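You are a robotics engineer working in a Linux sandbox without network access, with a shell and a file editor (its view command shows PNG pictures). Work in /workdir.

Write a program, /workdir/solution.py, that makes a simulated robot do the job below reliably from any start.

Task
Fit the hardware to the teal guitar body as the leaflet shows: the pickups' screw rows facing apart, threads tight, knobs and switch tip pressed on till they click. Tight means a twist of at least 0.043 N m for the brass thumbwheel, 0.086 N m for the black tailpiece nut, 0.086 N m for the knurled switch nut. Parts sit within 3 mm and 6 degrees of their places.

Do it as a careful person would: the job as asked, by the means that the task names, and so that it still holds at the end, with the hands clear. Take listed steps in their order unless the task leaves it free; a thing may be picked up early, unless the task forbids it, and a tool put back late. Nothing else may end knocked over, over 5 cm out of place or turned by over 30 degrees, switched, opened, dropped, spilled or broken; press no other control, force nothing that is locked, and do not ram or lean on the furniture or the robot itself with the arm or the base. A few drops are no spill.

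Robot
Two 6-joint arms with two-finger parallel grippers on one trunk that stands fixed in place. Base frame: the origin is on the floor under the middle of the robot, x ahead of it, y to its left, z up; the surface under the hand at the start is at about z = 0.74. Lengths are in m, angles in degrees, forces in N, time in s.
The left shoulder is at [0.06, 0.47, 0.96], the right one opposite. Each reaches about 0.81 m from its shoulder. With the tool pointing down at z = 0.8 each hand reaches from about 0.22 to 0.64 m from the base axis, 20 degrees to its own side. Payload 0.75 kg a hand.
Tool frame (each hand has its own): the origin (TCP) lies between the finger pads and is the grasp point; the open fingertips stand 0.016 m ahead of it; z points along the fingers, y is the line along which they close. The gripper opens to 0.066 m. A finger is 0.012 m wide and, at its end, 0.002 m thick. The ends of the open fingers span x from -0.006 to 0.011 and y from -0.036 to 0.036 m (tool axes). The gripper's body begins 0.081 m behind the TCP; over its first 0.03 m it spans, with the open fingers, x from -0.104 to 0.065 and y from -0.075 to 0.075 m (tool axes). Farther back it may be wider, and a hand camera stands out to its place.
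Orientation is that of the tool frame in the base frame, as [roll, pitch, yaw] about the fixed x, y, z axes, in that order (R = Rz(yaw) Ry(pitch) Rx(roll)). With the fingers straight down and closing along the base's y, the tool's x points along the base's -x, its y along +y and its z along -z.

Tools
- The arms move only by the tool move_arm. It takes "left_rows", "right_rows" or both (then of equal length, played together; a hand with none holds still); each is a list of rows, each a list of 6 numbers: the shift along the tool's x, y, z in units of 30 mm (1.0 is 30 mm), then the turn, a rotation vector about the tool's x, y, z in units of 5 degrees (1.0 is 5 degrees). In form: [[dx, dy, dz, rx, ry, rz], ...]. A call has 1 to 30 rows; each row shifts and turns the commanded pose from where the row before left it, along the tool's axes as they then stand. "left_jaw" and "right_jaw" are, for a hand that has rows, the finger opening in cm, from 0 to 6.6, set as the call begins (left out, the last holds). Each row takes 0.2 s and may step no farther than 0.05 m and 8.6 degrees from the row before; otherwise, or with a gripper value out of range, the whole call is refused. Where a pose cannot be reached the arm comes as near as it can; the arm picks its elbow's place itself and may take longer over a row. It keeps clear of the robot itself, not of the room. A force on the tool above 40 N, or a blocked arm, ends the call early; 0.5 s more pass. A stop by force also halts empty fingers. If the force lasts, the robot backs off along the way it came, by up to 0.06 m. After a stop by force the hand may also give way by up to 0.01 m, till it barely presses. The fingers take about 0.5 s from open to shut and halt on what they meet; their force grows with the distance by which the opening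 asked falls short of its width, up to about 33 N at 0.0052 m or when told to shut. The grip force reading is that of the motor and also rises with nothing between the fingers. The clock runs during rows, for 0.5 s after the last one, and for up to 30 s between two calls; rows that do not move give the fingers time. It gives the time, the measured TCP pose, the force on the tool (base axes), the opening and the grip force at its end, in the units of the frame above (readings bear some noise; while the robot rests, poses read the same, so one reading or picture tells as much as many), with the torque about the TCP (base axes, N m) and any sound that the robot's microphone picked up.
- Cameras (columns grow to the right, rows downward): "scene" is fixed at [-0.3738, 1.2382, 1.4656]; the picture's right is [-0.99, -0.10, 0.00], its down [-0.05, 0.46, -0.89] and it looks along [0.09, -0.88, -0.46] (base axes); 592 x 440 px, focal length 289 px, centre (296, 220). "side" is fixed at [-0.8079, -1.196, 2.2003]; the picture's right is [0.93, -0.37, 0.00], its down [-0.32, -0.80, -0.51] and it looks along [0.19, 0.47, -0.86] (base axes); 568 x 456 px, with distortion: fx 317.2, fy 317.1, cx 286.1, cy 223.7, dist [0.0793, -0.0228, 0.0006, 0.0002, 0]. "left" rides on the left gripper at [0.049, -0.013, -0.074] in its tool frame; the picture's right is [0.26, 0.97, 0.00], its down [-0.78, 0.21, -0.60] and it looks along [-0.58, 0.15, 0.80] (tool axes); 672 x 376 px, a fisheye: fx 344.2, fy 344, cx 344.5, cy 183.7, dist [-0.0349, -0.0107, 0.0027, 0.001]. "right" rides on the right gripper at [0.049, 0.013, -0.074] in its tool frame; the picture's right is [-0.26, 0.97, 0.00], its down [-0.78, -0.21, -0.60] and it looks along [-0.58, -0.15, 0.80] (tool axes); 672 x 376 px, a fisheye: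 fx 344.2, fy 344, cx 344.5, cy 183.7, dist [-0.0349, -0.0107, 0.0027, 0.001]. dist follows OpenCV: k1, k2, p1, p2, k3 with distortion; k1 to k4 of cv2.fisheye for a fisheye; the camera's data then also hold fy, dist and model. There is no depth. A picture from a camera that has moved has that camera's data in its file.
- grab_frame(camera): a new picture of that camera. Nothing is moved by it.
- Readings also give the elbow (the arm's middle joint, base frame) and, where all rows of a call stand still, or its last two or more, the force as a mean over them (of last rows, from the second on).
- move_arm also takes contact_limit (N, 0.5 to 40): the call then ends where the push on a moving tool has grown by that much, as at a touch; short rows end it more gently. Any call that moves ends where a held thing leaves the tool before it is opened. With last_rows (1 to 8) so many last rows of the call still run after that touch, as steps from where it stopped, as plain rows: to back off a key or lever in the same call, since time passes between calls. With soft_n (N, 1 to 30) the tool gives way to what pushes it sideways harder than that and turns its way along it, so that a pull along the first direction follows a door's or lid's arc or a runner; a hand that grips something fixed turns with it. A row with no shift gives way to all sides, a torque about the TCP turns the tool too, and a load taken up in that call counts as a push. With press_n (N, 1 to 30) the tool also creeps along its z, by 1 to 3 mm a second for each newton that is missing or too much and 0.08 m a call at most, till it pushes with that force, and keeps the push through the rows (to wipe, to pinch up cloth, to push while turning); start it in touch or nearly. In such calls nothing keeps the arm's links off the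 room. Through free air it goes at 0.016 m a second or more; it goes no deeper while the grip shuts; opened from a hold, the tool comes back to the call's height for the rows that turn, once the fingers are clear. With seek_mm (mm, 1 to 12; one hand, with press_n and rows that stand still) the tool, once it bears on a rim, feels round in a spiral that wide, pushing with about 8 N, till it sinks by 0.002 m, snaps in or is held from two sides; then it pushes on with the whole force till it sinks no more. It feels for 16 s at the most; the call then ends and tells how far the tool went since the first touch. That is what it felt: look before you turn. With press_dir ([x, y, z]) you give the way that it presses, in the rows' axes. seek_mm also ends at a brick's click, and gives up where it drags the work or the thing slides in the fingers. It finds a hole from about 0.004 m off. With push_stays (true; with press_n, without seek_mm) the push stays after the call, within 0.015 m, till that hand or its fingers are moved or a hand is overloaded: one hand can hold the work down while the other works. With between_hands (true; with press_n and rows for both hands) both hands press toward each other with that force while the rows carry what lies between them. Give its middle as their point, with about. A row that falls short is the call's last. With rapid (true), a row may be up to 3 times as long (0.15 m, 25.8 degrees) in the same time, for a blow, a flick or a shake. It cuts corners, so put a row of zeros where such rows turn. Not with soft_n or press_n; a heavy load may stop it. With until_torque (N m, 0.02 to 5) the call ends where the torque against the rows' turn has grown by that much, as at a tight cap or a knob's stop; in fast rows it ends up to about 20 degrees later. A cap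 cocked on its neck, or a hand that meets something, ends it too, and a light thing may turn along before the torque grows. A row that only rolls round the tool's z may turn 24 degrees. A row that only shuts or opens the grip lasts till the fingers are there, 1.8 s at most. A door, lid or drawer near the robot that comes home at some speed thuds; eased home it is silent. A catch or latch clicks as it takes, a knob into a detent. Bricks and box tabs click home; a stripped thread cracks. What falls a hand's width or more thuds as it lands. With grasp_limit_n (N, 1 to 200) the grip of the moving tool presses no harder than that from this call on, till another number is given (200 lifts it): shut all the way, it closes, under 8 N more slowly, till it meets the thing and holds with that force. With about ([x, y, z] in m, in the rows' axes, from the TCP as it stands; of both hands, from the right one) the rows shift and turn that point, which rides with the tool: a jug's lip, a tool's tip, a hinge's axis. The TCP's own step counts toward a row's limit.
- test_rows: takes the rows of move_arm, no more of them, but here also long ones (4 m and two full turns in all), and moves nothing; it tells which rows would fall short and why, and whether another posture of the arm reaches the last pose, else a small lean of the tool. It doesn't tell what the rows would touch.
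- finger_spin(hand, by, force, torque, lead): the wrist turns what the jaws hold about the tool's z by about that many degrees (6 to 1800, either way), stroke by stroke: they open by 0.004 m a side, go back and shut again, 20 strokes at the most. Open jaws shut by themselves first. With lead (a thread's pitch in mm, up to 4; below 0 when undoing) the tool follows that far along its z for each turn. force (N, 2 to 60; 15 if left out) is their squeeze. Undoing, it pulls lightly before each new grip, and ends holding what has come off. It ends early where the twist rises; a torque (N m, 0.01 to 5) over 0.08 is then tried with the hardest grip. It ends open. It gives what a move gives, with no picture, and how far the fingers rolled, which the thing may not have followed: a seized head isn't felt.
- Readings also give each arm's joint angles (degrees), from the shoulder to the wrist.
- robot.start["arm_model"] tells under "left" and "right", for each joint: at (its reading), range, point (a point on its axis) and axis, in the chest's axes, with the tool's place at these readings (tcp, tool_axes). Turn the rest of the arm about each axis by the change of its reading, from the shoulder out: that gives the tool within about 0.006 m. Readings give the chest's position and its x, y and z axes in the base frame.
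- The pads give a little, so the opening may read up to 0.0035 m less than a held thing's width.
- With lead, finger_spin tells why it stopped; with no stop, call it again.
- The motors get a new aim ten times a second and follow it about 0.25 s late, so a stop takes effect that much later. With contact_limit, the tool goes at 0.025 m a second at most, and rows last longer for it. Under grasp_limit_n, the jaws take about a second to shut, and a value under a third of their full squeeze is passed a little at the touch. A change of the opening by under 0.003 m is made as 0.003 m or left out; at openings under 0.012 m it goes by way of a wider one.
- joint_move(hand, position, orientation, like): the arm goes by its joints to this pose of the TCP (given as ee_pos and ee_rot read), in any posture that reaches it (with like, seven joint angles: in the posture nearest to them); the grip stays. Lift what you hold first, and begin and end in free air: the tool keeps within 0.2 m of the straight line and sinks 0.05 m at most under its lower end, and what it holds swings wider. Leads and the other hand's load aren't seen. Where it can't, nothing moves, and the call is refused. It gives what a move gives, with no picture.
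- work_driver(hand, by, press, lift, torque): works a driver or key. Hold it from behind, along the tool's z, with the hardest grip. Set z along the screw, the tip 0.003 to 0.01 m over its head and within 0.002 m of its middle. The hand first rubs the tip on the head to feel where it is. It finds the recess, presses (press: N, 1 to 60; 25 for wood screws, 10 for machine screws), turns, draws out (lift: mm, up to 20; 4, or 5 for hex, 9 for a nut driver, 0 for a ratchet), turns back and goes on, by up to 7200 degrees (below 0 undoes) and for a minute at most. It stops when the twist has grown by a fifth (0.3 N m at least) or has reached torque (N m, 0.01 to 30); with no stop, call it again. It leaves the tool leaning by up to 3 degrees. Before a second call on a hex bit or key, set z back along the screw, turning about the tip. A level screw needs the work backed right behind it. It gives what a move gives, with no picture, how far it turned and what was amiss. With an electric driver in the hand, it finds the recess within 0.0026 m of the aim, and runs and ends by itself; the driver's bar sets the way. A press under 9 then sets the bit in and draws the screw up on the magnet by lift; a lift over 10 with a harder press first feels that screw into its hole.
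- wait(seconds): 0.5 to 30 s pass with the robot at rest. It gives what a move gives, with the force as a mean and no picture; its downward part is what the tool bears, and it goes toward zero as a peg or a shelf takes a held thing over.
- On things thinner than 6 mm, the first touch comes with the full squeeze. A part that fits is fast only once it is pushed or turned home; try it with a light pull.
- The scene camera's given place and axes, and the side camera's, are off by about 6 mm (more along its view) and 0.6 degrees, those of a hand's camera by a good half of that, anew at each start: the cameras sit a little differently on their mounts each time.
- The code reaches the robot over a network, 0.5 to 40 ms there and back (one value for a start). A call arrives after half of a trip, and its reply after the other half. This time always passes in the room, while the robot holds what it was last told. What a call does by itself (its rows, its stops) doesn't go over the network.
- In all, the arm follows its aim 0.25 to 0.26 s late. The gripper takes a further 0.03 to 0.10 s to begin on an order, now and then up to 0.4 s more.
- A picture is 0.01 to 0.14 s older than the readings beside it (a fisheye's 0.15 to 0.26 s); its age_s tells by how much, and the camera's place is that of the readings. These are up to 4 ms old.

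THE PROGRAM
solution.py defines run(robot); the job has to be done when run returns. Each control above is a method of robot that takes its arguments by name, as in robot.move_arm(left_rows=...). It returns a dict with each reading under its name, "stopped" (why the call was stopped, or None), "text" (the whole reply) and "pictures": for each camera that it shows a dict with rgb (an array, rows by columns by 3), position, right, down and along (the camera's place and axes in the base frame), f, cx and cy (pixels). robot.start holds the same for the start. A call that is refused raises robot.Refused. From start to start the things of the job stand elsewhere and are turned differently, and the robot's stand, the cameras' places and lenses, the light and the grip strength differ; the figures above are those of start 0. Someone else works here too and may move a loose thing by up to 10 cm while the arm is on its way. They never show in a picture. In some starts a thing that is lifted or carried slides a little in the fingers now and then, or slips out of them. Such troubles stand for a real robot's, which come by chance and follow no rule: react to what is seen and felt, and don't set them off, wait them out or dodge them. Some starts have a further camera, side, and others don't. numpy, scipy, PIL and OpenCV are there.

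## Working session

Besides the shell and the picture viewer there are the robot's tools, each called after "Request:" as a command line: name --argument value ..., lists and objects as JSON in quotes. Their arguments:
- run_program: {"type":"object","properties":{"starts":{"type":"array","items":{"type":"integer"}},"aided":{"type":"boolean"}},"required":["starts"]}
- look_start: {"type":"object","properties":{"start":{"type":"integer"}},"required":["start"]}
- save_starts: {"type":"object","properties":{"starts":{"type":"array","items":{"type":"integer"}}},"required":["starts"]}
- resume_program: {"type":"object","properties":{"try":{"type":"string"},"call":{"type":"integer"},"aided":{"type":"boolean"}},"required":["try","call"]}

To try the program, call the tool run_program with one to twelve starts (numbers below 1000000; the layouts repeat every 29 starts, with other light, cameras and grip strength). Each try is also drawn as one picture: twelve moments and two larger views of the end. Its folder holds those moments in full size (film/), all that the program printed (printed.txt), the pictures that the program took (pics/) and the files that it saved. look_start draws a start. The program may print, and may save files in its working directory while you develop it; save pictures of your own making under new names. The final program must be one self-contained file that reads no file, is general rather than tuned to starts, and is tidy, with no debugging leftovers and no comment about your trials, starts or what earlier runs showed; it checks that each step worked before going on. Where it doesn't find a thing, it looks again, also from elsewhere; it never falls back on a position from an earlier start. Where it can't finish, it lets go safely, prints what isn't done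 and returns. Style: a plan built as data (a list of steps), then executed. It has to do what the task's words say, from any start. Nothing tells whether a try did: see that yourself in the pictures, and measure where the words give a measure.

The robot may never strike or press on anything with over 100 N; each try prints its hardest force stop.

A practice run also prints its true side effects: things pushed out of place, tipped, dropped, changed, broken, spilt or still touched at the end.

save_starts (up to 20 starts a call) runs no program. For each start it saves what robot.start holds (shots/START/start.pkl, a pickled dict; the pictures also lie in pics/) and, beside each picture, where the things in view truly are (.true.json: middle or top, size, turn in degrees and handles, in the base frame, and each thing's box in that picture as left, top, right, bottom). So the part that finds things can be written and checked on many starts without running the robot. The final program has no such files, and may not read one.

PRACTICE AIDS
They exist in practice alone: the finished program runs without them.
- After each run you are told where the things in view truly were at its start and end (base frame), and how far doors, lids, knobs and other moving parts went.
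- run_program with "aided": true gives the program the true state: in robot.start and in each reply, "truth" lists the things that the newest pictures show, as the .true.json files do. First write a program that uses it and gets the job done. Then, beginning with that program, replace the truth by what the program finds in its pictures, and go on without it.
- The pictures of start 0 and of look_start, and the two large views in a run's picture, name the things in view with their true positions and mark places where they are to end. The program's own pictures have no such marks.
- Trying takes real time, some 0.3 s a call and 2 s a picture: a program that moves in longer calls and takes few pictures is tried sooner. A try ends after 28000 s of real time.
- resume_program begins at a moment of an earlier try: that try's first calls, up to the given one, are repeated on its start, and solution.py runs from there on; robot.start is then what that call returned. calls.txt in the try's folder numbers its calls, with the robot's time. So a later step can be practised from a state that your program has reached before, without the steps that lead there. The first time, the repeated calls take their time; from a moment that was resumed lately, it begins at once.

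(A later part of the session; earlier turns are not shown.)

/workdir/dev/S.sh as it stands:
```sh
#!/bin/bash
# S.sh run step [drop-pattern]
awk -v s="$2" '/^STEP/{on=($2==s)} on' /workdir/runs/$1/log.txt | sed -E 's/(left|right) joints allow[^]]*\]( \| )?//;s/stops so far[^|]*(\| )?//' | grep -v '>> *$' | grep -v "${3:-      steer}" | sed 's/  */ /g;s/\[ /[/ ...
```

```bash
cd /workdir && dev/S.sh 025_start77 17 | head -64; dev/S.sh 025_start69 17 | head -24; dev/S.sh 025_start65 17 | head -16
```

```text
STEP 17 switch plate t727
 inspect p56 switch plate [-0.3 1.4 2.4 0.1 -0.1 0.] 88/103
 slide [24.22 -0.13 -0.31 0.2 -1.66 0.81] t741 #419 gap 12.5 ff 0 F [-16. -1. 2.] 
 #421 >> stopped in row 2 (right hand): the force on the tool passed its limit at 40 N (the readings are from after the stop)
 slide [21.45 0.14 -1.64 0.18 -0.35 0.74] t744 #422 gap 12.5 ff 0 F [6. -0. 1.] 
 #423 >> stopped in row 3 (right hand): the force on the tool passed its limit at 40 N (the readings are from after the stop)
 slide [21.19 0.16 0.03 0.19 1.07 1.] t747 #424 gap 12.5 ff 0 F [13. 2. 1.] 
 #425 >> stopped in row 4 (right hand): the force on the tool passed its limit at 40 N (the readings are from after the stop)
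 slide [21.21 0.28 2. 0.28 2.69 1.13] t749 #426 gap 12.5 ff 0 F [12. 1. -0.] 
 #427 >> stopped in row 5 (right hand): the force on the tool passed its limit at 40 N (the readings are from after the stop)
 slide [20.94 0.25 2.18 0.37 4.11 1.16] t752 #428 gap 12.5 ff 0 F [16. 0. 2.] 
 inspect p57 switch plate [-8.6 0.4 7. -0.3 16.8 -2.1] 80/85
 leg right last cost 4.1 lean 4 t756 #431 gap 65.5 ff 0 F [5. 0. 5.] 
 inspect p58 switch plate [-1.5 0.4 1.5 0.1 0. 0.] 103/103
 at [-0.35 -0.45 -0.56 0.13 0.28 0.05] t766 #436 gap 49.5 ff 0 F [22. 3. -5.] 
 shut [-1.35 0.24 2.2 0.11 0.51 -0.08] t769 #438 gap 32.8 ff 26 F [25. 3. -1.] 
 in hand p59 switch plate [0.6 -0.1 -2.4 0.1 -5.2 0.] 73/85
 body [-0.02 -0.03 1.04 0.01 -0.05 0.07] 41 41
 in hand p60 switch plate [0.8 -0.1 -2.4 0.1 -4.6 0.] 80/85
 over [0.5 -0.73 13.52 0.25 0.53 -0.08] t782 #448 gap 32.8 ff 26 F [-15. -12. 1.] 
 in [1.56 -1.37 9.75 -0.3 0.18 0.5] t786 #452 gap 32.8 ff 26 F [12. 13. 7.] 
 #454 >> the right tool went since the first touch: [-0.0007, -0.0023, -0.0034]
 seek [-0.77 -1.94 6.06 -0.08 -0.44 1.79] t804 #455 gap 32.8 ff 26 F [3. 12. 12.] 
 body [0.18 0.02 0.57 -0.01 -0.03 -0.03] 59 59
 in hand p62 switch plate [0.7 -0.1 -2.8 0.1 -9.5 0.] 71/85
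 over [-0.23 0.42 12.71 0.24 0.31 0.61] t816 #465 gap 32.8 ff 26 F [-12. -10. 3.] 
 in [-0.35 -0.65 6.87 -0.1 -0. 0.43] t819 #468 gap 32.8 ff 26 F [3. 2. 3.] 
 down [0.43 -1.25 5.86 -0.61 0.05 0.01] t822 #471 gap 32.8 ff 26 F [-14. -12. 12.] 
 body [0.04 0.67 0.06 -0.02 -0.02 -0.07] 55 55
 in hand p63 switch plate [0.8 -0. -3. 0. -8.3 0.] 67/85
 over [-0.19 0.36 11.86 0.25 -0.15 -0.19] t834 #481 gap 32.8 ff 26 F [-15. -12. 2.] 
 in [0.17 -0.28 6.4 0.34 -0.06 -0.15] t835 #482 gap 32.8 ff 25 F [-18. -12. 5.] 
 down [0.45 -0.97 6.21 -0.49 -0.18 -0.42] t836 #484 gap 32.8 ff 26 F [1. 5. 16.] 
TROUBLE the switch plate would not go into its place t838 #485 gap 32.8 ff 26 F [-1. 4. 16.] 
 in hand p64 switch plate [0.6 0.1 -2.7 0.1 -8.5 0.] 60/85
 put [0.71 0.15 0.78 -0.25 -0.26 0.05] t849 #492 gap 32.8 ff 26 F [-14. -0. 4.] 
 body [0. 0. 0. 0. 0. 0.] 0 0
 spot switch plate 0.66 0.01
 inspect p66 switch plate [-0.4 0.2 0.4 -0.1 -0.2 -0.] 95/103
 slide [22.88 -0.03 0.99 0.31 -1.81 0.28] t872 #507 gap 12.1 ff 0 F [-22. -2. 2.] 
 #509 >> stopped in row 2 (right hand): the force on the tool passed its limit at 40 N (the readings are from after the stop)
 slide [22.21 0.04 2.74 0.3 -0.1 0.41] t875 #510 gap 12.1 ff 0 F [14. 0. -1.] 
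 #511 >> stopped in row 3 (right hand): the force on the tool passed its limit at 40 N (the readings are from after the stop)
 slide [21.67 0.11 3. 0.39 1.52 0.43] t878 #512 gap 11.7 ff 0 F [19. 2. 3.] 
 #513 >> stopped in row 4 (right hand): the force on the tool passed its limit at 40 N (the readings are from after the stop)
 slide [21.59 0.04 3.36 0.46 3.23 0.44] t880 #514 gap 11.7 ff 0 F [19. 2. 2.] 
 #515 >> stopped in row 5 (right hand): the force on the tool passed its limit at 40 N (the readings are from after the stop)
 slide [21.53 -0.05 4.12 0.54 4.95 0.43] t883 #516 gap 11.7 ff 0 F [14. 1. 3.] 
 inspect p67 switch plate [-9.2 -0.2 5.1 -0.6 17.1 -2.1] 77/83
 leg right last cost 4.2 lean 4 t886 #519 gap 65.5 ff 0 F [-2. 1. 4.] 
 inspect p68 switch plate [0.1 0.4 0.6 0.1 0.1 0.] 102/103
 at [-0.85 -0.17 0.3 -0.13 -0.09 -0.23] t899 #526 gap 49.5 ff 0 F [-4. 0. -2.] 
 shut [-0.49 0.5 2.72 0.01 0.38 0.17] t902 #528 gap 32.8 ff 26 F [26. 4. -0.] 
 in hand p69 switch plate [0.3 -0.1 -1. 0.1 -3.6 0.] 77/85
 body [-0.26 -0.18 -0.08 -0.02 -0.01 0.07] 53 54
 in hand p70 switch plate [0.6 -0. -1.1 0.1 -2.7 0.] 79/85
 over [-0.85 0.79 11.12 -0.02 -0.05 -0.41] t914 #538 gap 32.8 ff 26 F [9. 8. 1.] 
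 in [0.18 -0.76 6.02 -0.03 -0.13 -0.49] t916 #540 gap 32.8 ff 26 F [-13. -9. 3.] 
 down [0.32 -0.96 4.41 -0.54 -0. -0.57] t919 #543 gap 32.8 ff 27 F [-10. -8. 10.] 
 body [-0.39 -0.09 0.34 -0.03 -0.02 -0.11] 113 113
 released p71 switch plate [0.5 -0.2 1.3 0.2 0. 0.] 84/103
 truth [([147.0, 95.0, 1.0], [0, 2], -64.0, 0)]
== saved 17 call 548
STEP 17 switch plate t638
 leg right last cost 7.9 lean 23 t465 #331 gap 24.8 ff 0 F [11. 3. -1.] 
 inspect p59 switch plate [-1.4 -0.3 3.2 0. 0. 0.] 100/103
 at [0.21 0.56 -0.61 -0.07 0.08 -0.23] t653 #339 gap 49.7 ff 0 F [-21. -0. 3.] 
 shut [-0.51 -0.14 1.49 -0.18 0.4 0.03] t656 #341 gap 30.4 ff 33 F [4. -1. 4.] 
 in hand p60 switch plate [0.6 -0. -1.3 0. 1.7 -0.] 75/82
 body [0.23 -0.88 -0.2 -0.03 0.12 0.29] 115 115
 in hand p61 switch plate [0.4 0. -1.2 0. -2.9 0.] 69/82
 over [-0.02 -0.56 13.27 -0.84 0.51 0.16] t668 #350 gap 30.4 ff 33 F [-11. -6. -3.] 
 in [-0.14 -2.48 9.63 -2.56 0.85 0.41] t672 #354 gap 30.4 ff 34 F [18. 13. 3.] 
 #356 >> the right tool went since the first touch: [-0.0023, -0.0022, -0.0059] | stopped in row 2 (right hand): it sank and bears again, or is held from two sides
 seek [0.48 0.61 3.61 -3.5 0.79 0.08] t683 #357 gap 30.4 ff 33 F [-16. -11. -0.] 
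 down [-0.54 -1.66 3.44 -4.01 1.12 0.1] t687 #361 gap 30.4 ff 33 F [-28. -20. 6.] 
 body [0.2 0.54 0.14 -0.01 0.13 0.14] 156 165
 released p63 switch plate [-0.2 -0.1 1. -0.1 -0.1 -0.] 78/103
 truth [([147.0, 94.0, 1.0], [0, 2], -105.0, 0)]
== saved 17 call 366
STEP 17 switch plate t580
 leg right last cost 8.9 lean 23 t425 #295 gap 24.8 ff 0 F [13. 2. -1.] 
 inspect p56 switch plate [-0.3 1.3 0.3 -0. -0. 0.] 103/103
 at [-0.45 -0.22 -1.33 -0.49 0.43 -0.01] t595 #306 gap 49.7 ff 0 F [18. 8. 6.] 
 shut [-0.06 -1.91 -1.41 -0.33 0.44 0.08] t598 #308 gap 0.0 ff 24 F [9. 3. 4.] 
TROUBLE the switch plate is not in the fingers t598 #308 gap 0.0 ff 24 F [9. 3. 4.] 
 body [-0. 0.24 0.01 0. -0. 0.07] 2 2
 spot switch plate 0.97
 leg right last cost 8.9 lean 23 t606 #313 gap 66.1 ff 0 F [19. 6. -1.] 
 inspect p58 switch plate [0.2 -0. 0.4 -0. 0. -0.] 103/103
 at [-0.62 -0.16 -1.49 -0.15 -0.15 0.15] t618 #322 gap 50.0 ff 0 F [4. 0. 4.] 
 shut [0.58 0.47 -1.29 -0.2 0.14 0.24] t620 #324 gap 30.1 ff 33 F [-10. -1. 4.] 
 in hand p59 switch plate [1.9 -0. 0.1 -0. 1. -0.] 83/84
 at [-0.18 0.06 -1.15 -0.31 0.44 0.24] t627 #332 gap 42.3 ff 0 F [2. 0. 5.] 
 shut [-0.53 0.18 -1.2 -0.31 0.34 0.23] t630 #334 gap 30.1 ff 33 F [9. 3. 7.] 
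 in hand p60 switch plate [0.4 -0.1 -0.4 0. 0.8 0.] 81/82
```

```bash
cd /workdir && ls dev dev/src runs | head -120 && wc -l dev/src/*.py
```

```text
dev:
L.sh
S.sh
V.pkl
V2.pkl
arm1.py
b1.py
cal1.py
cal2.py
cam.py
e1.py
e2.py
explore_base.py
fing.py
gba.py
gba2.py
geo.py
go.sh
hooks.py
idj.py
idj2.py
idj3.py
kin.py
kin0.py
lay.py
leafposes.txt
leafrect.py
lib.py
m.json
mk.sh
mont.py
p1.py
p2.py
p3.py
par.sh
plan_leaf.py
q1.py
q2.py
src
src_020
src_023
src_024
st.py
sub.py
t1.py
t10.py
t2.py
t3.py
t4.py
t5.py
t6.py
t7.py
t8.py
t9.py
u1.py
u2.py
u3.py
u4.py
u5.py
u6.py
v.py
w.py
w1.py
w2.py
w3.py
w4.py
w5.py
w6.py
w7.py
w8.py
x1.py
x2.py
x3.py
x4.py
x5.py
x6.py
x7.py
y1.py
y2.py
y3.py

dev/src:
a_geom.py
b_arm.py
c_vision.py
d_body.py
e_parts.py
f_search.py
g_plan.py
h_shop.py
i_hands.py
j_fit.py
k_plan.py

runs:
002_start1
004_start0
005_start0
006_start0
006_start1
006_start2
006_start3
007_start0
007_start14
007_start19
007_start26
008_start0
009_start0
010_start0
011_start0
012_start0
013_start0
014_start1
014_start2
014_start3
015_start0
016_start0
017_start0
017_start14
017_start18
   92 dev/src/a_geom.py
  261 dev/src/b_arm.py
  230 dev/src/c_vision.py
  126 dev/src/d_body.py
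  135 dev/src/e_parts.py
   96 dev/src/f_search.py
  187 dev/src/g_plan.py
  228 dev/src/h_shop.py
  172 dev/src/i_hands.py
  244 dev/src/j_fit.py
   54 dev/src/k_plan.py
 1825 total
```

```bash
cd /workdir && cat dev/src/a_geom.py dev/src/b_arm.py
```

```text
"""Fits the hardware to the teal guitar body in the order of the leaflet.

Lengths are in millimetres, angles in degrees, poses are 4x4 matrices.
"""
import contextlib
import functools
import itertools
from dataclasses import dataclass

import cv2
import numpy as np
from scipy import ndimage
from scipy.optimize import least_squares
from scipy.spatial.transform import Rotation

TABLE = 740.0
UP = np.array([0.0, 0.0, 1.0])


class Trouble(Exception):
    """A step did not work out; it may on another try."""


class Hopeless(Exception):
    """The job cannot be finished."""


# ---------------------------------------------------------------- poses

def pose(point=(0, 0, 0), axes=np.eye(3)):
    result = np.eye(4)
    result[:3, :3], result[:3, 3] = axes, point
    return result


def shift(x=0.0, y=0.0, z=0.0):
    return pose((x, y, z))


def turn(x=0.0, y=0.0, z=0.0):
    return pose(axes=cv2.Rodrigues(np.radians(np.array([x, y, z], float)))[0])


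def nudge(six):
    return shift(*six[:3]) @ turn(*six[3:])


def inverse(a):
    return pose(-a[:3, :3].T @ a[:3, 3], a[:3, :3].T)


def offset(a, b):
    """Shift and rotation vector that lead from a to b, in the axes of a."""
    step = inverse(a) @ b
    return np.r_[step[:3, 3], Rotation.from_matrix(step[:3, :3]).as_rotvec(degrees=True)]


def apply(a, points):
    return np.asarray(points, float) @ a[:3, :3].T + a[:3, 3]


def unit(v):
    return v / (np.linalg.norm(v, axis=-1, keepdims=True) + 1e-12)


def bearing(v):
    return np.degrees(np.arctan2(v[1], v[0]))


def wrap(angle, period=360.0):
    return (angle + period / 2) % period - period / 2


def apart(a, b):
    """Horizontal distance between two poses."""
    return np.hypot(*(a[:2, 3] - b[:2, 3]))


def tilt(a):
    return np.degrees(np.arccos(np.clip(a[2, 2], -1, 1)))


def raised(a, height):
    return shift(z=height) @ a


def tool_pose(point, heading, lean=0.0, toward=None):
    """Fingers down, camera looking along heading, the tips swung by lean toward a bearing."""
    toward = heading if toward is None else toward
    return shift(*point) @ turn(z=toward) @ turn(y=-lean) @ turn(z=heading - toward) @ turn(y=180)


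# ---------------------------------------------------------------- arms

JOINT_RANGE = np.array([[-100, 100], [-95, 68], [15, 172], [-100, 100], [18, 120], [-165, 165]])
UPPER_ARM, FOREARM, HAND = np.array([59.55, 0.0, 300.0]), 300.0, 199.8
GIVE = np.array([0.32, 0.53, 0.32, 0.6, 0.82, 0.74])    # degrees per N m
REACH = 596.0
FINGERTIP = 16.0
OPEN = 66.0
CRUISE = 836.0


class Arm:
    """One arm: its kinematics, its calibration and its soft, sticky joints."""

    def __init__(self, robot, name):
        self.robot, self.name = robot, name
        self.side = -1 if name == "left" else 1
        self.shoulder = np.array([60.0, -470.0 * self.side, 960.0])
        self.zero = np.zeros(6)
        self.base = np.zeros(3)
        self.tint = np.ones(3)
        along = unit(np.array([-0.578, -0.154 * self.side, 0.801]))
        right = unit(np.array([-0.2588 * self.side, 0.9659, 0.0]))
        down = unit(np.cross(along, right))
        self.mount = pose((49, 13 * self.side, -74), np.c_[np.cross(down, along), down, along])
        self.clicks = 0
        self.read(robot.start)
        self.sense = np.zeros(6)
        self.aim = self.felt_aim()

    def links(self, q):
        upper = shift(*self.shoulder) @ turn(z=self.side * q[0]) @ turn(y=q[1])
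        fore = upper @ shift(*UPPER_ARM) @ turn(y=q[2])
        wrist = fore @ shift(z=FOREARM) @ turn(z=self.side * q[3])
        return upper, fore, wrist, wrist @ turn(y=q[4]) @ turn(z=self.side * q[5]) @ shift(z=HAND)

    def forward(self, q):
        return self.links(q)[3]

    def backward(self, tool):
        """Joint angles for a pose or an array of poses, and the distance from shoulder to wrist that it needs."""
        wrist = tool[..., :3, 3] - HAND * tool[..., :3, 2] - self.shoulder
        span, upper = np.linalg.norm(wrist, axis=-1), np.linalg.norm(UPPER_ARM)
        bend = np.arccos(np.clip((span ** 2 - upper ** 2 - FOREARM ** 2) / (2 * upper * FOREARM), -1, 0.9995))
        swing = np.arctan2(wrist[..., 1], wrist[..., 0])
        rise = np.arccos(wrist[..., 2] / span) - np.arctan2(FOREARM * np.sin(bend), upper + FOREARM * np.cos(bend))
        kink = np.arctan2(UPPER_ARM[0], UPPER_ARM[2])
        across = np.stack([-np.sin(swing), np.cos(swing), 0 * swing], -1)
        ahead = np.stack([np.cos(swing) * np.sin(rise + bend), np.sin(swing) * np.sin(rise + bend), np.cos(rise + bend)], -1)
        rest = np.stack([np.cross(across, ahead), across, ahead], -2) @ tool[..., :3, :3]
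        angles = [self.side * swing, rise - kink, bend + kink, self.side * np.arctan2(rest[..., 1, 2], rest[..., 0, 2]),
                  np.arccos(np.clip(rest[..., 2, 2], -1, 1)), self.side * np.arctan2(rest[..., 2, 1], -rest[..., 2, 0])]
        return np.degrees(np.stack(angles, -1)), span

    def solve(self, tool):
        """Motor angles that truly put the tool at a pose."""
        q, span = self.backward(shift(*-self.base) @ tool)
        return q - self.zero, span

    def effort(self, tools, headroom=25):
        """How awkward each of an array of poses is; infinite where the arm cannot work."""
        q, span = self.solve(tools)
        span = np.maximum(span, self.solve(raised(tools, headroom))[1])
        lean = np.degrees(np.arccos(np.clip(-tools[..., 2, 2], -1, 1)))
        cost = (lean / 20) ** 2 + (np.maximum(span - 565, 0) / 20) ** 2 + 0.6 * (q[..., 5] / 160) ** 2
        able = (span < REACH) & (lean < 52) & (q > JOINT_RANGE[:, 0]).all(-1) & (q < JOINT_RANGE[:, 1]).all(-1)
        return np.where(able, cost, np.inf)

    def correct(self, joints, reading):
        return shift(*self.base) @ self.forward(joints + self.zero) @ inverse(self.forward(joints)) @ reading

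    def read(self, reply):
        self.reply = reply
        axes = Rotation.from_euler("xyz", reply[self.name + "_ee_rot"], degrees=True).as_matrix()
        self.reading = pose(np.array(reply[self.name + "_ee_pos"]) * 1000, axes)
        self.joints = np.delete(np.array(reply[self.name + "_joint angles"], float), 2)
        finer = self.backward(self.reading)[0]
        if abs(finer - self.joints).max() < 0.25:
            self.joints = (finer + self.joints) / 2
        self.gap = reply[self.name + "_finger_gap"] * 1000
        self.clicks += any(sound in reply.get("text", "") for sound in ("snap", "click"))
        return reply

    @property
    def tool(self):
        return self.correct(self.joints, self.reading)

    @property
    def push(self):
        return self.reply[self.name + "_contact_force"][2]

    def slopes(self, q):
        """Shift and turn of the tool, in the base's axes, for a degree of each joint."""
        upper, fore, wrist, tool = self.links(q)
        axes = np.array([self.side * UP, upper[:3, 1], fore[:3, 1], self.side * wrist[:3, 2], wrist[:3, 1], self.side * tool[:3, 2]])
        pivots = np.array([link[:3, 3] for link in (upper, upper, fore, wrist, wrist, wrist)])
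        return np.c_[np.radians(np.cross(axes, tool[:3, 3] - pivots)), axes].T

    def weight(self, q):
        """The torque that the arm's weight puts on each joint."""
        upper, fore, wrist, tool = self.links(q)
        masses = [(0.8, apply(upper, UPPER_ARM * 0.65)), (0.75, apply(fore, [0, 0, 165])), (1.1, apply(tool, [0, 0, -110]))]
        load = np.zeros(6)
        for joint, link, axis in ((1, upper, upper[:3, 1]), (2, fore, fore[:3, 1]), (3, wrist, self.side * wrist[:3, 2]),
                                  (4, wrist, wrist[:3, 1])):
            lever = sum(mass * (centre - link[:3, 3]) for mass, centre in masses[min(joint - 1, 2):])
            load[joint] = 0.00981 * (axis[1] * lever[0] - axis[0] * lever[1])
        return load

    def slack(self, q):
        """How far each joint sags under the arm's weight, and how far it sticks."""
        load = self.weight(q)
        return load * [0, 0.16, 0.085, 0.4, 0.2, 0], [0.19, 0.36, 0.47, 0.17, 0.22, 0.2] + abs(load) * [0, 0.088, 0, 0, 0, 0]

    def torques(self):
        """What each motor gives beyond holding the arm up."""
        force = np.array(self.reply.get(self.name + "_mean force", self.reply[self.name + "_contact_force"]))
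        moment = self.reply[self.name + "_moment"] - np.cross(HAND / 1000 * self.reading[:3, 2], force)
        torques = -np.r_[np.degrees(force) / 1000, moment] @ self.slopes(self.joints)
        return torques + self.weight(self.joints) * [0, 0.076, 0.041, 0, 0, 0]

    def felt_aim(self):
        return self.joints - self.slack(self.joints)[0] + self.torques() * GIVE

    def play(self, rows, **options):
        try:
            return self.read(self.robot.move_arm(**{self.name + "_rows": rows}, **options))["stopped"]
        except self.robot.Refused as refusal:
            return f"refused: {refusal}"

    def rows(self, first, last):
        """The rows that lead from one set of joint aims to another."""
        step, swing = offset(self.forward(first), self.forward(last)), abs(last - first)
        if swing[5] < 23 and not swing[:5].any() or max(np.linalg.norm(step[:3]) / 48, np.linalg.norm(step[3:]) / 8.5, swing.max() / 12) < 1:
            return [(step / [30, 30, 30, 5, 5, 5]).round(7).tolist()]
        return self.rows(first, (first + last) / 2) + self.rows((first + last) / 2, last)

    def send(self, aims, jaw=None, free=True, **options):
        """Plays a list of joint aims; returns the reason if the robot stopped early."""
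        rows, start = [], self.joints
        for aim in aims:
            rows += self.rows(self.aim, aim)
            self.sense = np.where(abs(aim - self.aim) > 0.01, np.sign(aim - self.aim), self.sense)
            self.aim = aim
        if jaw is not None:
            options[self.name + "_jaw"] = float(np.clip(jaw, 0, OPEN)) / 10
        for first in range(0, len(rows), 30):
            stopped = self.play(rows[first:first + 30], **options)
            if stopped:
                self.anchor()
                return stopped
        sag, stick = self.slack(self.joints)
        lead, moved = self.aim + sag - self.joints, self.joints - start
        if free:
            slid = (moved * self.sense > 0.25) & (lead * self.sense > 0)
            lead = np.clip(np.where(slid, (lead + self.sense * stick) / 2, lead), -stick, stick)
        self.aim = self.joints - sag + lead + [0.12, 0.15, 0.5, 0.3, 0.35, 0.1] * (self.torques() * GIVE - lead)
        return None

    def anchor(self):
        """Rests a moment and finds the motors' aims anew from their torques."""
        self.play([[0] * 6] * 3)
        self.aim = self.felt_aim()

    def bear(self, force, rows=6):
        """Pushes straight down with a force, without letting the hand tip; 0 lets up again."""
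        sag, stick = self.slack(self.joints)
        torques = -force * np.degrees(self.slopes(self.joints)[2]) / 1000
        goal = self.joints - sag + torques * GIVE + np.clip(torques, -1, 1) * stick
        return self.send(list(np.linspace(self.aim, goal, rows + 1)[1:]), free=False)

    def follow(self, path, jaw=None, rest=0, **options):
        """Leads the joints along a list of motor angles, making up for sag and stiction."""
        last, aims = self.joints, [self.aim]
        for q in path:
            sag, stick = self.slack(q)
            held = np.clip(aims[-1], q - sag - stick, q - sag + stick)
            aim = np.where(abs(q - last) > 0.03, q - sag + np.sign(q - last) * stick, held)
            aim[2] = max(aim[2], 13.0)
            aims.append(aim)
            last = q
        return self.send(aims[1:] + aims[-1:] * rest, jaw, **options)

    def shifted(self, way):
        return self.backward(shift(*way) @ self.forward(self.aim))[0]

    def steer(self, way, rows=2, **options):
        """A fine move. The command is only shifted, never turned, since the robot takes turns in coarse steps."""
        slopes, (sag, stick) = self.slopes(self.joints), self.slack(self.joints)
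        lead, shares = self.aim + sag - self.joints, np.linalg.pinv(slopes, 1e-4)[:, :3]

        def misfit(command):
            beyond = np.outer([1, -1], lead + shares @ command) - stick
            outcome = slopes @ ([0.06, -0.06] @ np.logaddexp(0, beyond / 0.06))
            return np.r_[(outcome - np.r_[way, 0, 0, 0]) * [1, 1, 0.45, 0.4, 0.4, 0.4], 0.02 * (command - way)]

        outward = np.r_[unit((self.reading[:3, 3] - self.shoulder)[:2]), 0]
        starts = [way + across * outward + down * UP for across in (-2, 2) for down in (0, 8 * np.sign(way[2]))]
        command = min((least_squares(misfit, start, max_nfev=12) for start in starts), key=lambda result: result.cost).x
        return self.send([self.shifted(command * (row + 1) / rows) for row in range(rows)], **options)

    def line(self, start, goal, step):
        """Motor angles along a straight line of the tool's point."""
        first, last = self.solve(start)[0], self.solve(goal)[0]
        way = goal[:3, 3] - start[:3, 3]
        count = int(max(np.linalg.norm(way) / step, abs(last - first)[3:].sum() / 7.5)) + 1
        return [self.solve(pose(start[:3, 3] + way * share, self.forward(first + (last - first) * share + self.zero)[:3, :3]))[0]
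                for share in np.linspace(0, 1, count + 1)[1:]]

    def move(self, *goals, step=20.0, **options):
        poses = [self.tool, *goals]
        return self.follow([q for a, b in zip(poses, poses[1:]) for q in self.line(a, b, step)], **options)

    def miss(self, goal):
        return goal[:3, 3] - self.tool[:3, 3]

    def settle(self, goal, across=0.4, height=1.5, tries=4):
        """Steers until the tool's point is at a pose within the given margins, unless something is in the way below."""
        lost = 0.0
        for _ in range(tries):
            way = self.miss(goal)
            if np.hypot(*way[:2]) < across and abs(way[2]) < height or lost > 11:
                break
            if self.steer(way, rows=max(2, int(np.linalg.norm(way) / 3))):
                break
            log('      steer', -self.miss(goal).round(2))  # dev
            lost = lost - self.miss(goal)[2] if self.miss(goal)[2] < 0.6 * min(way[2], -2) else 0.0

    def within_reach(self, tool):
        """The same point, with the tool leaning more if the wrist could not get there."""
        toward = bearing(tool[:3, 3] - self.shoulder)
        swing = turn(z=toward) @ turn(y=-1) @ turn(z=-toward)
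        for _ in range(50):
            if self.solve(tool)[1] < REACH:
                break
            tool = pose(tool[:3, 3], (swing @ tool)[:3, :3])
        return tool

    def travel(self, goal, hang=FINGERTIP, **options):
        """Up, across and down to a pose; hang is how far the fingers or their load reach below the tool's point."""
        here, level = self.tool, CRUISE + hang
        via = [self.within_reach(raised(a, level - a[2, 3])) for a in (here, goal) if a[2, 3] < level - 3]
        path = [q for a, b in zip([here] + via, via + [goal]) for q in self.line(a, b, 14 if apart(a, b) < 5 else 32)]
        stopped = self.follow(path, **options)
        if stopped:
            raise Trouble(f"the {self.name} arm was stopped on its way: {stopped}")

    def park(self):
        spot = tool_pose((300, -430 * self.side, 930), 0)
        if apart(self.tool, spot) > 15:
            self.travel(spot)

    def set_jaw(self, gap, rows=2, **options):
        self.send([self.aim] * rows, gap, **options)

    def roll(self, angle, wait, pace=22, **options):
        """Turns the last joint alone by pace a row, after some rows at rest that give the fingers time."""
        angles = np.linspace(self.aim[5], angle, int(abs(angle - self.aim[5]) / pace) + 2)[1:]
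        return self.send([self.aim] * wait + [np.r_[self.aim[:5], each] for each in angles], **options)
```

```bash
cd /workdir && cat dev/src/c_vision.py dev/src/d_body.py
```

```text
# ---------------------------------------------------------------- pictures

def finger_edges(gap):
    """The three straight edges of each fingertip that stand against the background."""
    lines = []
    for side in (-1, 1):
        mirror = np.array([1, side, 1])
        for start, way, first, last in (((8.3, 0.05, 16.0), (-1, -0.01, -0.04), 1.5, 8.5),
                                        ((-1.35, -0.05, 15.6), (-0.37, 0.10, -1), 2, 30),
                                        ((8.3, 1.94, 16.0), (0.21, 0.43, -1), 1.5, 22)):
            points = (start + np.outer(np.linspace(first, last, 14), way) + [0, gap / 2, 0]) * mirror
            sense = side * (1 if way[0] > 0 else -1)
            lines.append(np.c_[points, np.tile(way * mirror * sense, (14, 1))])
    return np.vstack(lines)


def finger_screens(gap):
    """Convex solids that hide what the fingers hide from their camera."""
    tip = [(8.3, 0, 16), (8.3, 2, 16), (-1.4, 0, 16), (-23, 6, -47), (-33, 73, -46), (9, 6, -26), (17, 25, -31)]
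    root = [(13, 6, -24), (5, 30, -22), (15, 6, -34), (27, 29, -46), (-7, 12, -60), (22, 26, -68), (-26, 6, -48),
            (-18, 34, -50), (-20, 10, -76), (-24, 50, -84)]
    return [(np.array(solid) + [0, gap / 2, 0]) * [1, side, 1] for solid in (tip, root) for side in (-1, 1)]


def outline_of(corners, eye, spacing):
    """Points and directions along the silhouette of a convex solid seen from eye."""
    ahead = unit(corners.mean(0) - eye)
    across = unit(np.cross(ahead, np.eye(3)[abs(ahead).argmin()]))
    rays = corners - eye
    flat = rays @ np.c_[across, np.cross(ahead, across)] / np.maximum(rays @ ahead, 1e-3)[:, None]
    order = cv2.convexHull((flat * 1000).astype(np.float32), returnPoints=False)[:, 0]
    order = np.r_[order, order[0]]
    lengths = np.r_[0, np.cumsum(np.linalg.norm(np.diff(flat[order], axis=0), axis=1) + 1e-9)]
    count = int(np.clip(lengths[-1] / spacing, 12, 400))
    along = (np.arange(count) + 0.5) / count * lengths[-1]
    piece = np.searchsorted(lengths, along) - 1
    first, way = corners[order[piece]], np.diff(corners[order], axis=0)[piece]
    share = (along - lengths[piece]) / np.diff(lengths)[piece]
    return np.c_[first + way * share[:, None], unit(way)]


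class Picture:
    """A frame of a hand camera, with the pose of the hand that took it."""

    def __init__(self, arm, frame):
        self.arm, self.joints, self.reading, self.gap = arm, arm.joints, arm.reading, arm.gap
        self.focal = np.array([frame["f"], frame["fy"]])
        self.centre = np.array([frame["cx"], frame["cy"]])
        self.distortion = np.r_[frame["dist"][::-1], 1.0]
        self.rgb = cv2.GaussianBlur(np.asarray(frame["rgb"], np.float32), (0, 0), 0.6)
        self.layers = {}
        self.place()

    def place(self):
        """Takes over the arm's present calibration."""
        self.tool = self.arm.correct(self.joints, self.reading)
        self.camera = self.tool @ self.arm.mount
        rows, columns = np.indices(self.rgb.shape[:2])
        self.hidden = (np.hypot(columns - self.centre[0], rows - self.centre[1]) > 345).astype(np.uint8)
        for solid in finger_screens(self.gap):
            self.cover(self.hidden, apply(self.tool, solid), 2)

    def project(self, points):
        local = (points - self.camera[:3, 3]) @ self.camera[:3, :3]
        radius = np.hypot(local[..., 0], local[..., 1]) + 1e-9
        angle = np.minimum(np.arctan2(radius, local[..., 2]), 1.5)
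        scale = angle * np.polyval(self.distortion, angle ** 2) / radius
        return self.centre + self.focal * local[..., :2] * scale[..., None]

    def cover(self, mask, corners, margin):
        """Paints the silhouette of a convex solid into a mask."""
        polygon = self.project(outline_of(corners, self.camera[:3, 3], 0.012)[:, :3])
        polygon = [np.round(polygon * 8).astype(np.int32)]
        cv2.fillPoly(mask, polygon, 1, shift=3)
        if margin:
            cv2.polylines(mask, polygon, True, 1, 2 * margin, shift=3)

    def screened(self, solids, margin=2):
        """The mask of hidden pixels, with some convex solids added."""
        mask = self.hidden.copy()
        for corners in solids:
            if (unit(corners - self.camera[:3, 3]) @ self.camera[:3, 2]).max() > 0.5:
                self.cover(mask, corners, margin)
        return mask

    def layer(self, name):
        if name not in self.layers:
            self.layers = dict(list(self.layers.items())[-2:])
            self.layers[name] = LOOKS[name](self.rgb * self.arm.tint).astype(np.float32)
            if name == "gold":
                glare = ramp(self.rgb[..., :2].min(2), 225, 245) * ramp(self.rgb[..., 2] / (self.rgb[..., 1] + 1), 0.92, 0.82)
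                self.layers[name] = np.maximum(self.layers[name], glare)
        return self.layers[name]


def sample(image, pixels, outside=0.0):
    pixels = np.asarray(pixels, np.float32)
    return cv2.remap(image, pixels[..., 0], pixels[..., 1], cv2.INTER_LINEAR, borderValue=outside)


def ramp(value, low, high):
    return np.clip((value - low) / (high - low), 0, 1)


def neutral(rgb):
    return ramp((rgb.min(2) + 4) / (rgb.max(2) + 4), 0.6, 0.8)


def golden(rgb):
    red, green, blue = rgb.transpose(2, 0, 1) + 4
    sheen = ramp(abs(green / red - 1), 0.14, 0.08) * ramp(blue / green, 0.85, 0.78) * ramp(green, 100, 140)
    return np.maximum(ramp(blue / green, 0.68, 0.52) * ramp(red, 49, 89), sheen)


# How much each pixel looks like a material; colours are scaled so that the table reads as WOOD.
WOOD = np.array([190.0, 149.0, 105.0])
LOOKS = {
    "finger": lambda rgb: -np.log(rgb.max(2) + 20) / 1.2,
    "bare": lambda rgb: (rgb @ [1, -0.5, -0.5]) / 70,
    "pale": lambda rgb: neutral(rgb) * ramp(rgb.max(2), 50, 95),
    "chrome": lambda rgb: LOOKS["pale"](rgb),
    "black": lambda rgb: np.maximum(ramp(rgb.max(2), 80, 45), neutral(rgb) * ramp(rgb.max(2), 160, 110)),
    "gold": golden,
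    "bright": lambda rgb: np.log(rgb.min(2) + 20) / 0.7,
    "mixed": lambda rgb: np.max([LOOKS[name](rgb) for name in ("pale", "black", "gold")], axis=0),
}
PLAIN = {"any": 0.7, "chrome": 0.7}     # the share of the edges that show on mirroring parts


def find_edges(picture, look, edges, span, hidden):
    """Looks across model edges (world points and directions) for the step from the material to its surroundings.

    Returns which were in view, how clear each step is, its distance in pixels and the pixels per millimetre of each point.
    """
    points = edges[:, :3]
    pixels = picture.project(points)
    slope = (picture.project(points[:, None] + 0.05 * np.eye(3)) - pixels[:, None]) / 0.05
    way = unit(np.einsum("ni,nij->nj", edges[:, 3:6], slope))
    normal = np.c_[way[:, 1], -way[:, 0]]
    steps = np.arange(-span - 3, span + 3.01, 0.5)
    grid = pixels[:, None] + steps[:, None] * normal[:, None]
    covered = sample(hidden, grid, 1) > 0
    if look == "any":
        fall = np.linalg.norm(ndimage.gaussian_filter1d(np.log(sample(picture.rgb, grid) + 20), 2.0, axis=1, order=1), axis=2) * 9
    else:
        fall = -ndimage.gaussian_filter1d(sample(picture.layer(look), grid), 2.0, axis=1, order=1) * 6.5
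    fall[ndimage.maximum_filter1d(covered, 7, axis=1)] = 0
    score = np.minimum(fall, 0.7 + 0.1 * fall) * np.exp(-0.5 * (steps / (span + 1)) ** 2)
    best, each = score[:, 6:-6].argmax(1) + 6, np.arange(len(points))
    clarity = fall[each, best]
    change = ndimage.gaussian_filter1d(sample(picture.rgb, grid), 1.2, axis=1, order=1)
    change = np.einsum("nkc,nc->nk", change, change[each, best])
    for _ in range(3):
        best = best + np.argmax([change[each, best + k] for k in (-1, 0, 1)], axis=0) - 1
    before, peak, after = (change[each, best + k] for k in (-1, 0, 1))
    distance = steps[best] + np.clip(0.25 * (before - after) / np.minimum(before - 2 * peak + after, -1e-9), -0.5, 0.5)
    visible = ~covered[:, len(steps) // 2 - 3:len(steps) // 2 + 4].any(1)
    return visible, clarity, distance, np.einsum("nij,nj->ni", slope, normal)


@dataclass
class Fit:
    pose: np.ndarray
    seen: int
    matched: int
    weight: np.ndarray

    @property
    def quality(self):
        return min(self.matched / max(self.seen, 12), 1)

    @property
    def sound(self):
        return self.matched >= 25 and self.quality >= 0.5 or self.matched >= 14 and self.quality >= 0.7

    @property
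    def evidence(self):
        return self.matched - self.seen / 2


def fit(views, guess, doubt, spans=(8, 5, 3, 2, 2), axes=None):
    """Moves a model until its edges lie on those in the pictures; the edges may all stand out a little, as under glare.

    views lists (picture, mask of hidden pixels, function that gives the edges); doubt is the prior spread along and about axes.
    """
    anchor = guess if axes is None else pose(guess[:3, 3], axes[:3, :3])
    prior, moved, result = np.diag(1 / np.square([*doubt, 0.3])), np.zeros(7), Fit(guess, 0, 0, np.zeros((6, 6)))
    for span in spans:
        frame, rows, gaps, seen = anchor @ nudge(moved[:6]), [np.zeros((0, 7))], [np.zeros(0)], 0
        for picture, hidden, edges_of in views:
            for look, edges in edges_of(result.pose, picture):
                if len(edges):
                    visible, clarity, distance, pull = find_edges(picture, look, edges, span, hidden)
                    good = visible & (clarity > 0.2)
                    pull, lever = pull[good] @ frame[:3, :3], apply(inverse(frame), edges[good, :3])
                    rows.append(np.c_[pull, np.radians(np.cross(lever, pull)), np.ones(len(pull))])
                    gaps.append(distance[good])
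                    seen += visible.sum() * PLAIN.get(look, 1)
        rows, gaps, step = np.vstack(rows), np.concatenate(gaps), np.zeros(7)
        for scale in np.geomspace(span / 1.5, max(span / 8, 0.4), 6):
            trust = 1 / (1 + ((rows @ step - gaps) / scale) ** 2) / max(scale, 0.7) ** 2
            weight = rows.T @ (rows * trust[:, None])
            step = np.linalg.solve(weight + prior + np.diag([0] * 6 + [50 * (span > 3)]), rows.T @ (trust * gaps) - prior @ moved)
        moved[:6] = offset(anchor, frame @ nudge(step[:6]))
        matched = int((abs(rows @ step - gaps) < 1.0).sum())
        result = Fit(anchor @ nudge(moved[:6]) @ inverse(anchor) @ guess, int(seen), matched, weight[:6, :6])
    return result


def carried(where, edges):
    """Points, and the directions that go with them, in the frame in which a pose is given."""
    return np.hstack([apply(where, edges[:, :3]), *(edges[:, k:k + 3] @ where[:3, :3].T for k in range(3, edges.shape[1], 3))])


def measure_mount(arm, pictures):
    """Finds how the camera sits on the hand from where the fingers appear."""
    for picture in pictures:
        picture.place()
    found = []
    for picture in pictures:
        clear = np.zeros_like(picture.hidden)
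        edges = finger_edges(picture.gap)
        found.append(fit([(picture, clear, lambda where, _: [("finger", carried(where, edges))])], picture.tool,
                         (3, 3, 3, 0.3, 0.3, 0.3), (26, 22, 14, 8, 5, 3, 2)))
    good = [offset(picture.tool, f.pose) for picture, f in zip(pictures, found) if f.quality > 0.6]
    if good:
        arm.mount = inverse(nudge(np.median(good, axis=0))) @ arm.mount
    return len(good)


# ---------------------------------------------------------------- the guitar body
# Its frame lies in the top face, x toward the neck, y toward the switch.

TOP = TABLE + 47
BODY_OUTLINE = np.array([
    (-204, 0), (-203, -30), (-198, -62), (-188, -98), (-172, -127), (-150, -147), (-120, -160), (-88, -163), (-55, -157),
    (-25, -143), (0, -130), (25, -118), (52, -113), (80, -118), (110, -126), (135, -127), (160, -122), (178, -110),
    (186, -95), (184, -84), (173, -73), (159, -63), (154, -52), (158, -41), (170, -35), (190, -34), (202, -29), (205, 0),
    (204, 29), (188, 35), (175, 44), (171, 54), (178, 67), (193, 78), (205, 87), (209, 100), (202, 117), (185, 128),
    (160, 131), (135, 128), (110, 121), (82, 111), (55, 106), (28, 111), (0, 125), (-28, 140), (-58, 153), (-88, 158),
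    (-118, 154), (-145, 143), (-168, 123), (-185, 97), (-196, 65), (-202, 35)], float)


def rounded(length, width, radius, pieces=6):
    """Corners of a rectangle with rounded corners, counter-clockwise."""
    corners = []
    for quarter, signs in enumerate(((1, 1), (-1, 1), (-1, -1), (1, -1))):
        angles = np.radians(np.linspace(0, 90, pieces + 1) + 90 * quarter)
        corners.append((np.array([length, width]) / 2 - radius) * signs + radius * np.c_[np.cos(angles), np.sin(angles)])
    return np.vstack(corners)


def disc(diameter):
    angles = np.radians(np.arange(0, 360, 10))
    return diameter / 2 * np.c_[np.cos(angles), np.sin(angles)]


def prism(polygon, low, high):
    return np.vstack([np.c_[polygon, np.full(len(polygon), z)] for z in (low, high)])


def lathe(*profile):
    return np.vstack([np.c_[disc(diameter), np.full(36, z)] for diameter, z in profile])


def rim(polygon, z=0.0, spacing=2.5, hole=False):
    """Edge points, directions and normals around a flat polygon whose material lies inside, or outside for a hole."""
    loop = np.vstack([polygon, polygon[:1]])[::1 if hole else -1]
    lengths = np.r_[0, np.cumsum(np.linalg.norm(np.diff(loop, axis=0), axis=1) + 1e-9)]
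    along = np.linspace(0, lengths[-1], max(10, int(lengths[-1] / spacing)), endpoint=False)
    behind, ahead = (np.c_[np.interp(along + d, lengths, loop[:, 0], period=lengths[-1]),
                           np.interp(along + d, lengths, loop[:, 1], period=lengths[-1]), np.full(len(along), z)] for d in (-0.2, 0.2))
    return np.c_[(behind + ahead) / 2, unit(ahead - behind), np.tile(UP, (len(along), 1))]


ARM_REST = rounded(260, 90, 1) + [-90, 140]
CAVITIES = (shift(-5, 0), shift(88, 0))
POSTS = (shift(-58, 37), shift(-58, -37))
STUDS = (shift(-108, 41), shift(-108, -41))
JACK_HOLE = shift(-168.1, -30)
SLOT = shift(-83.1, -106.05) @ turn(z=8)
SWITCH = shift(150, 94)
STANDOFFS = (shift(54.5, -77.8), shift(130.1, -93.9), shift(112, -62.7))
POCKET = rim(rounded(100, 55.9, 5.6) + [175.05, 0], spacing=4)
NARROW_OPENINGS = [carried(JACK_HOLE, rim(disc(17.5))), carried(SLOT, rim(rounded(139.8, 25.5, 12.75), spacing=4))]
LANDMARKS = NARROW_OPENINGS + [
    *(carried(at, rim(rounded(39.3, 71.3, 2.8), spacing=4)) for at in CAVITIES),
    *(carried(at, rim(disc(12.2), 1.0)) for at in POSTS),
    *(carried(at, rim(disc(14.1), 1.1)) for at in STUDS),
    POCKET[POCKET[:, 0] < 190],
]


def plan_view(picture, image, frame, half, pitch, outside=0.0):
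    """The picture laid flat on the xy plane of a frame."""
    x, y = np.meshgrid(*(np.arange(-h, h + 0.1, pitch) for h in half))
    points = apply(frame, np.stack([x, y, 0 * x], -1))
    return sample(image, picture.project(points), outside), np.linalg.norm(points - picture.camera[:3, 3], axis=-1)


def match_body(picture, guess, slide, turns, heights=(0,)):
    """Rough pose of the body: slides a drawing of its top face over the teal in the picture."""
    pitch, half = 3.0, np.array([225, 180])
    drawing = np.zeros((2 * half[::-1] / pitch + 1).astype(int), np.float32)
    for polygon, value in [(BODY_OUTLINE, 1)] + [(mark[:, :2], 0) for mark in LANDMARKS]:
        cv2.fillPoly(drawing, [np.round((polygon + half) / pitch * 8).astype(np.int32)], value, shift=3)
    drawing = cv2.GaussianBlur(drawing, (0, 0), 0.8) - cv2.GaussianBlur(drawing, (0, 0), 5)
    teal = -np.clip(picture.layer("bare") * 3 + 0.5, -1, 1) * (1 - picture.hidden)
    best = (-np.inf, guess)
    for angle, height in itertools.product(turns, heights):
        frame = guess @ turn(z=angle) @ shift(z=height)
        flat, distance = plan_view(picture, teal, frame, half + slide, pitch)
        flat *= np.minimum(200 / distance, 1.5) ** 2
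        _, score, _, cell = cv2.minMaxLoc(cv2.matchTemplate(flat, drawing, cv2.TM_CCORR))
        if score > best[0]:
            best = (score, frame @ shift(*(np.array(cell) * pitch - slide)))
    return best[1]


def body_edges(where, picture):
    edges = carried(where, np.vstack(LANDMARKS))
    return [("bare", edges[np.linalg.norm(edges[:, :3] - picture.camera[:3, 3], axis=1) < 320])]


def calibrate(sightings, body):
    """Joint offsets of the arms and the body's pose, from where each picture shows the body."""
    arms = list(dict.fromkeys(picture.arm for picture, _, _ in sightings))
    doubt = np.tile([0.8, 0.3, 0.3, 2.5, 2.5, 2.5, 1.5, 1.5, 1.5], len(arms))

    def misfit(x):
        for arm, values in zip(arms, x[3:].reshape(-1, 9)):
            arm.zero, arm.base = values[:6].copy(), values[6:].copy()
        where = shift(x[0], x[1], TOP) @ turn(z=x[2])
        errors = [root @ offset(picture.arm.correct(picture.joints, picture.reading) @ picture.arm.mount @ seen, where)
                  for picture, seen, root in sightings]
        return np.r_[np.concatenate(errors), x[3:] / doubt]

    start = np.r_[body[:2, 3], bearing(body[:2, 0]), np.concatenate([np.r_[arm.zero, arm.base] for arm in arms])]
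    x = least_squares(misfit, start, loss="soft_l1", f_scale=2.0, max_nfev=15).x
    errors = misfit(x)[:6 * len(sightings)].reshape(-1, 6)
    return shift(x[0], x[1], TOP) @ turn(z=x[2]), np.sqrt((errors ** 2).mean(1))


def sight_body(picture, guess):
    """The body's pose in the camera's frame, with the weights that go with it; None if it is not clear."""
    found = fit([(picture, picture.hidden, body_edges)], guess, (12, 12, 12, 4, 4, 4), (14, 10, 6, 4, 3, 2))
    if found.matched < 50 or found.quality < 0.6:
        return None
    relative = inverse(picture.camera) @ found.pose
    hand = inverse(found.pose) @ picture.tool
    jitter = np.eye(6)
    jitter[:3, 3:] = np.radians(np.cross(hand[:3, 3], np.eye(3))).T
    spread = np.linalg.inv(found.weight + 1e-3 * np.eye(6)) + jitter @ np.diag([0.15] * 3 + [0.06] * 3) ** 2 @ jitter.T
    return picture, relative, np.linalg.inv(np.linalg.cholesky(spread))
```

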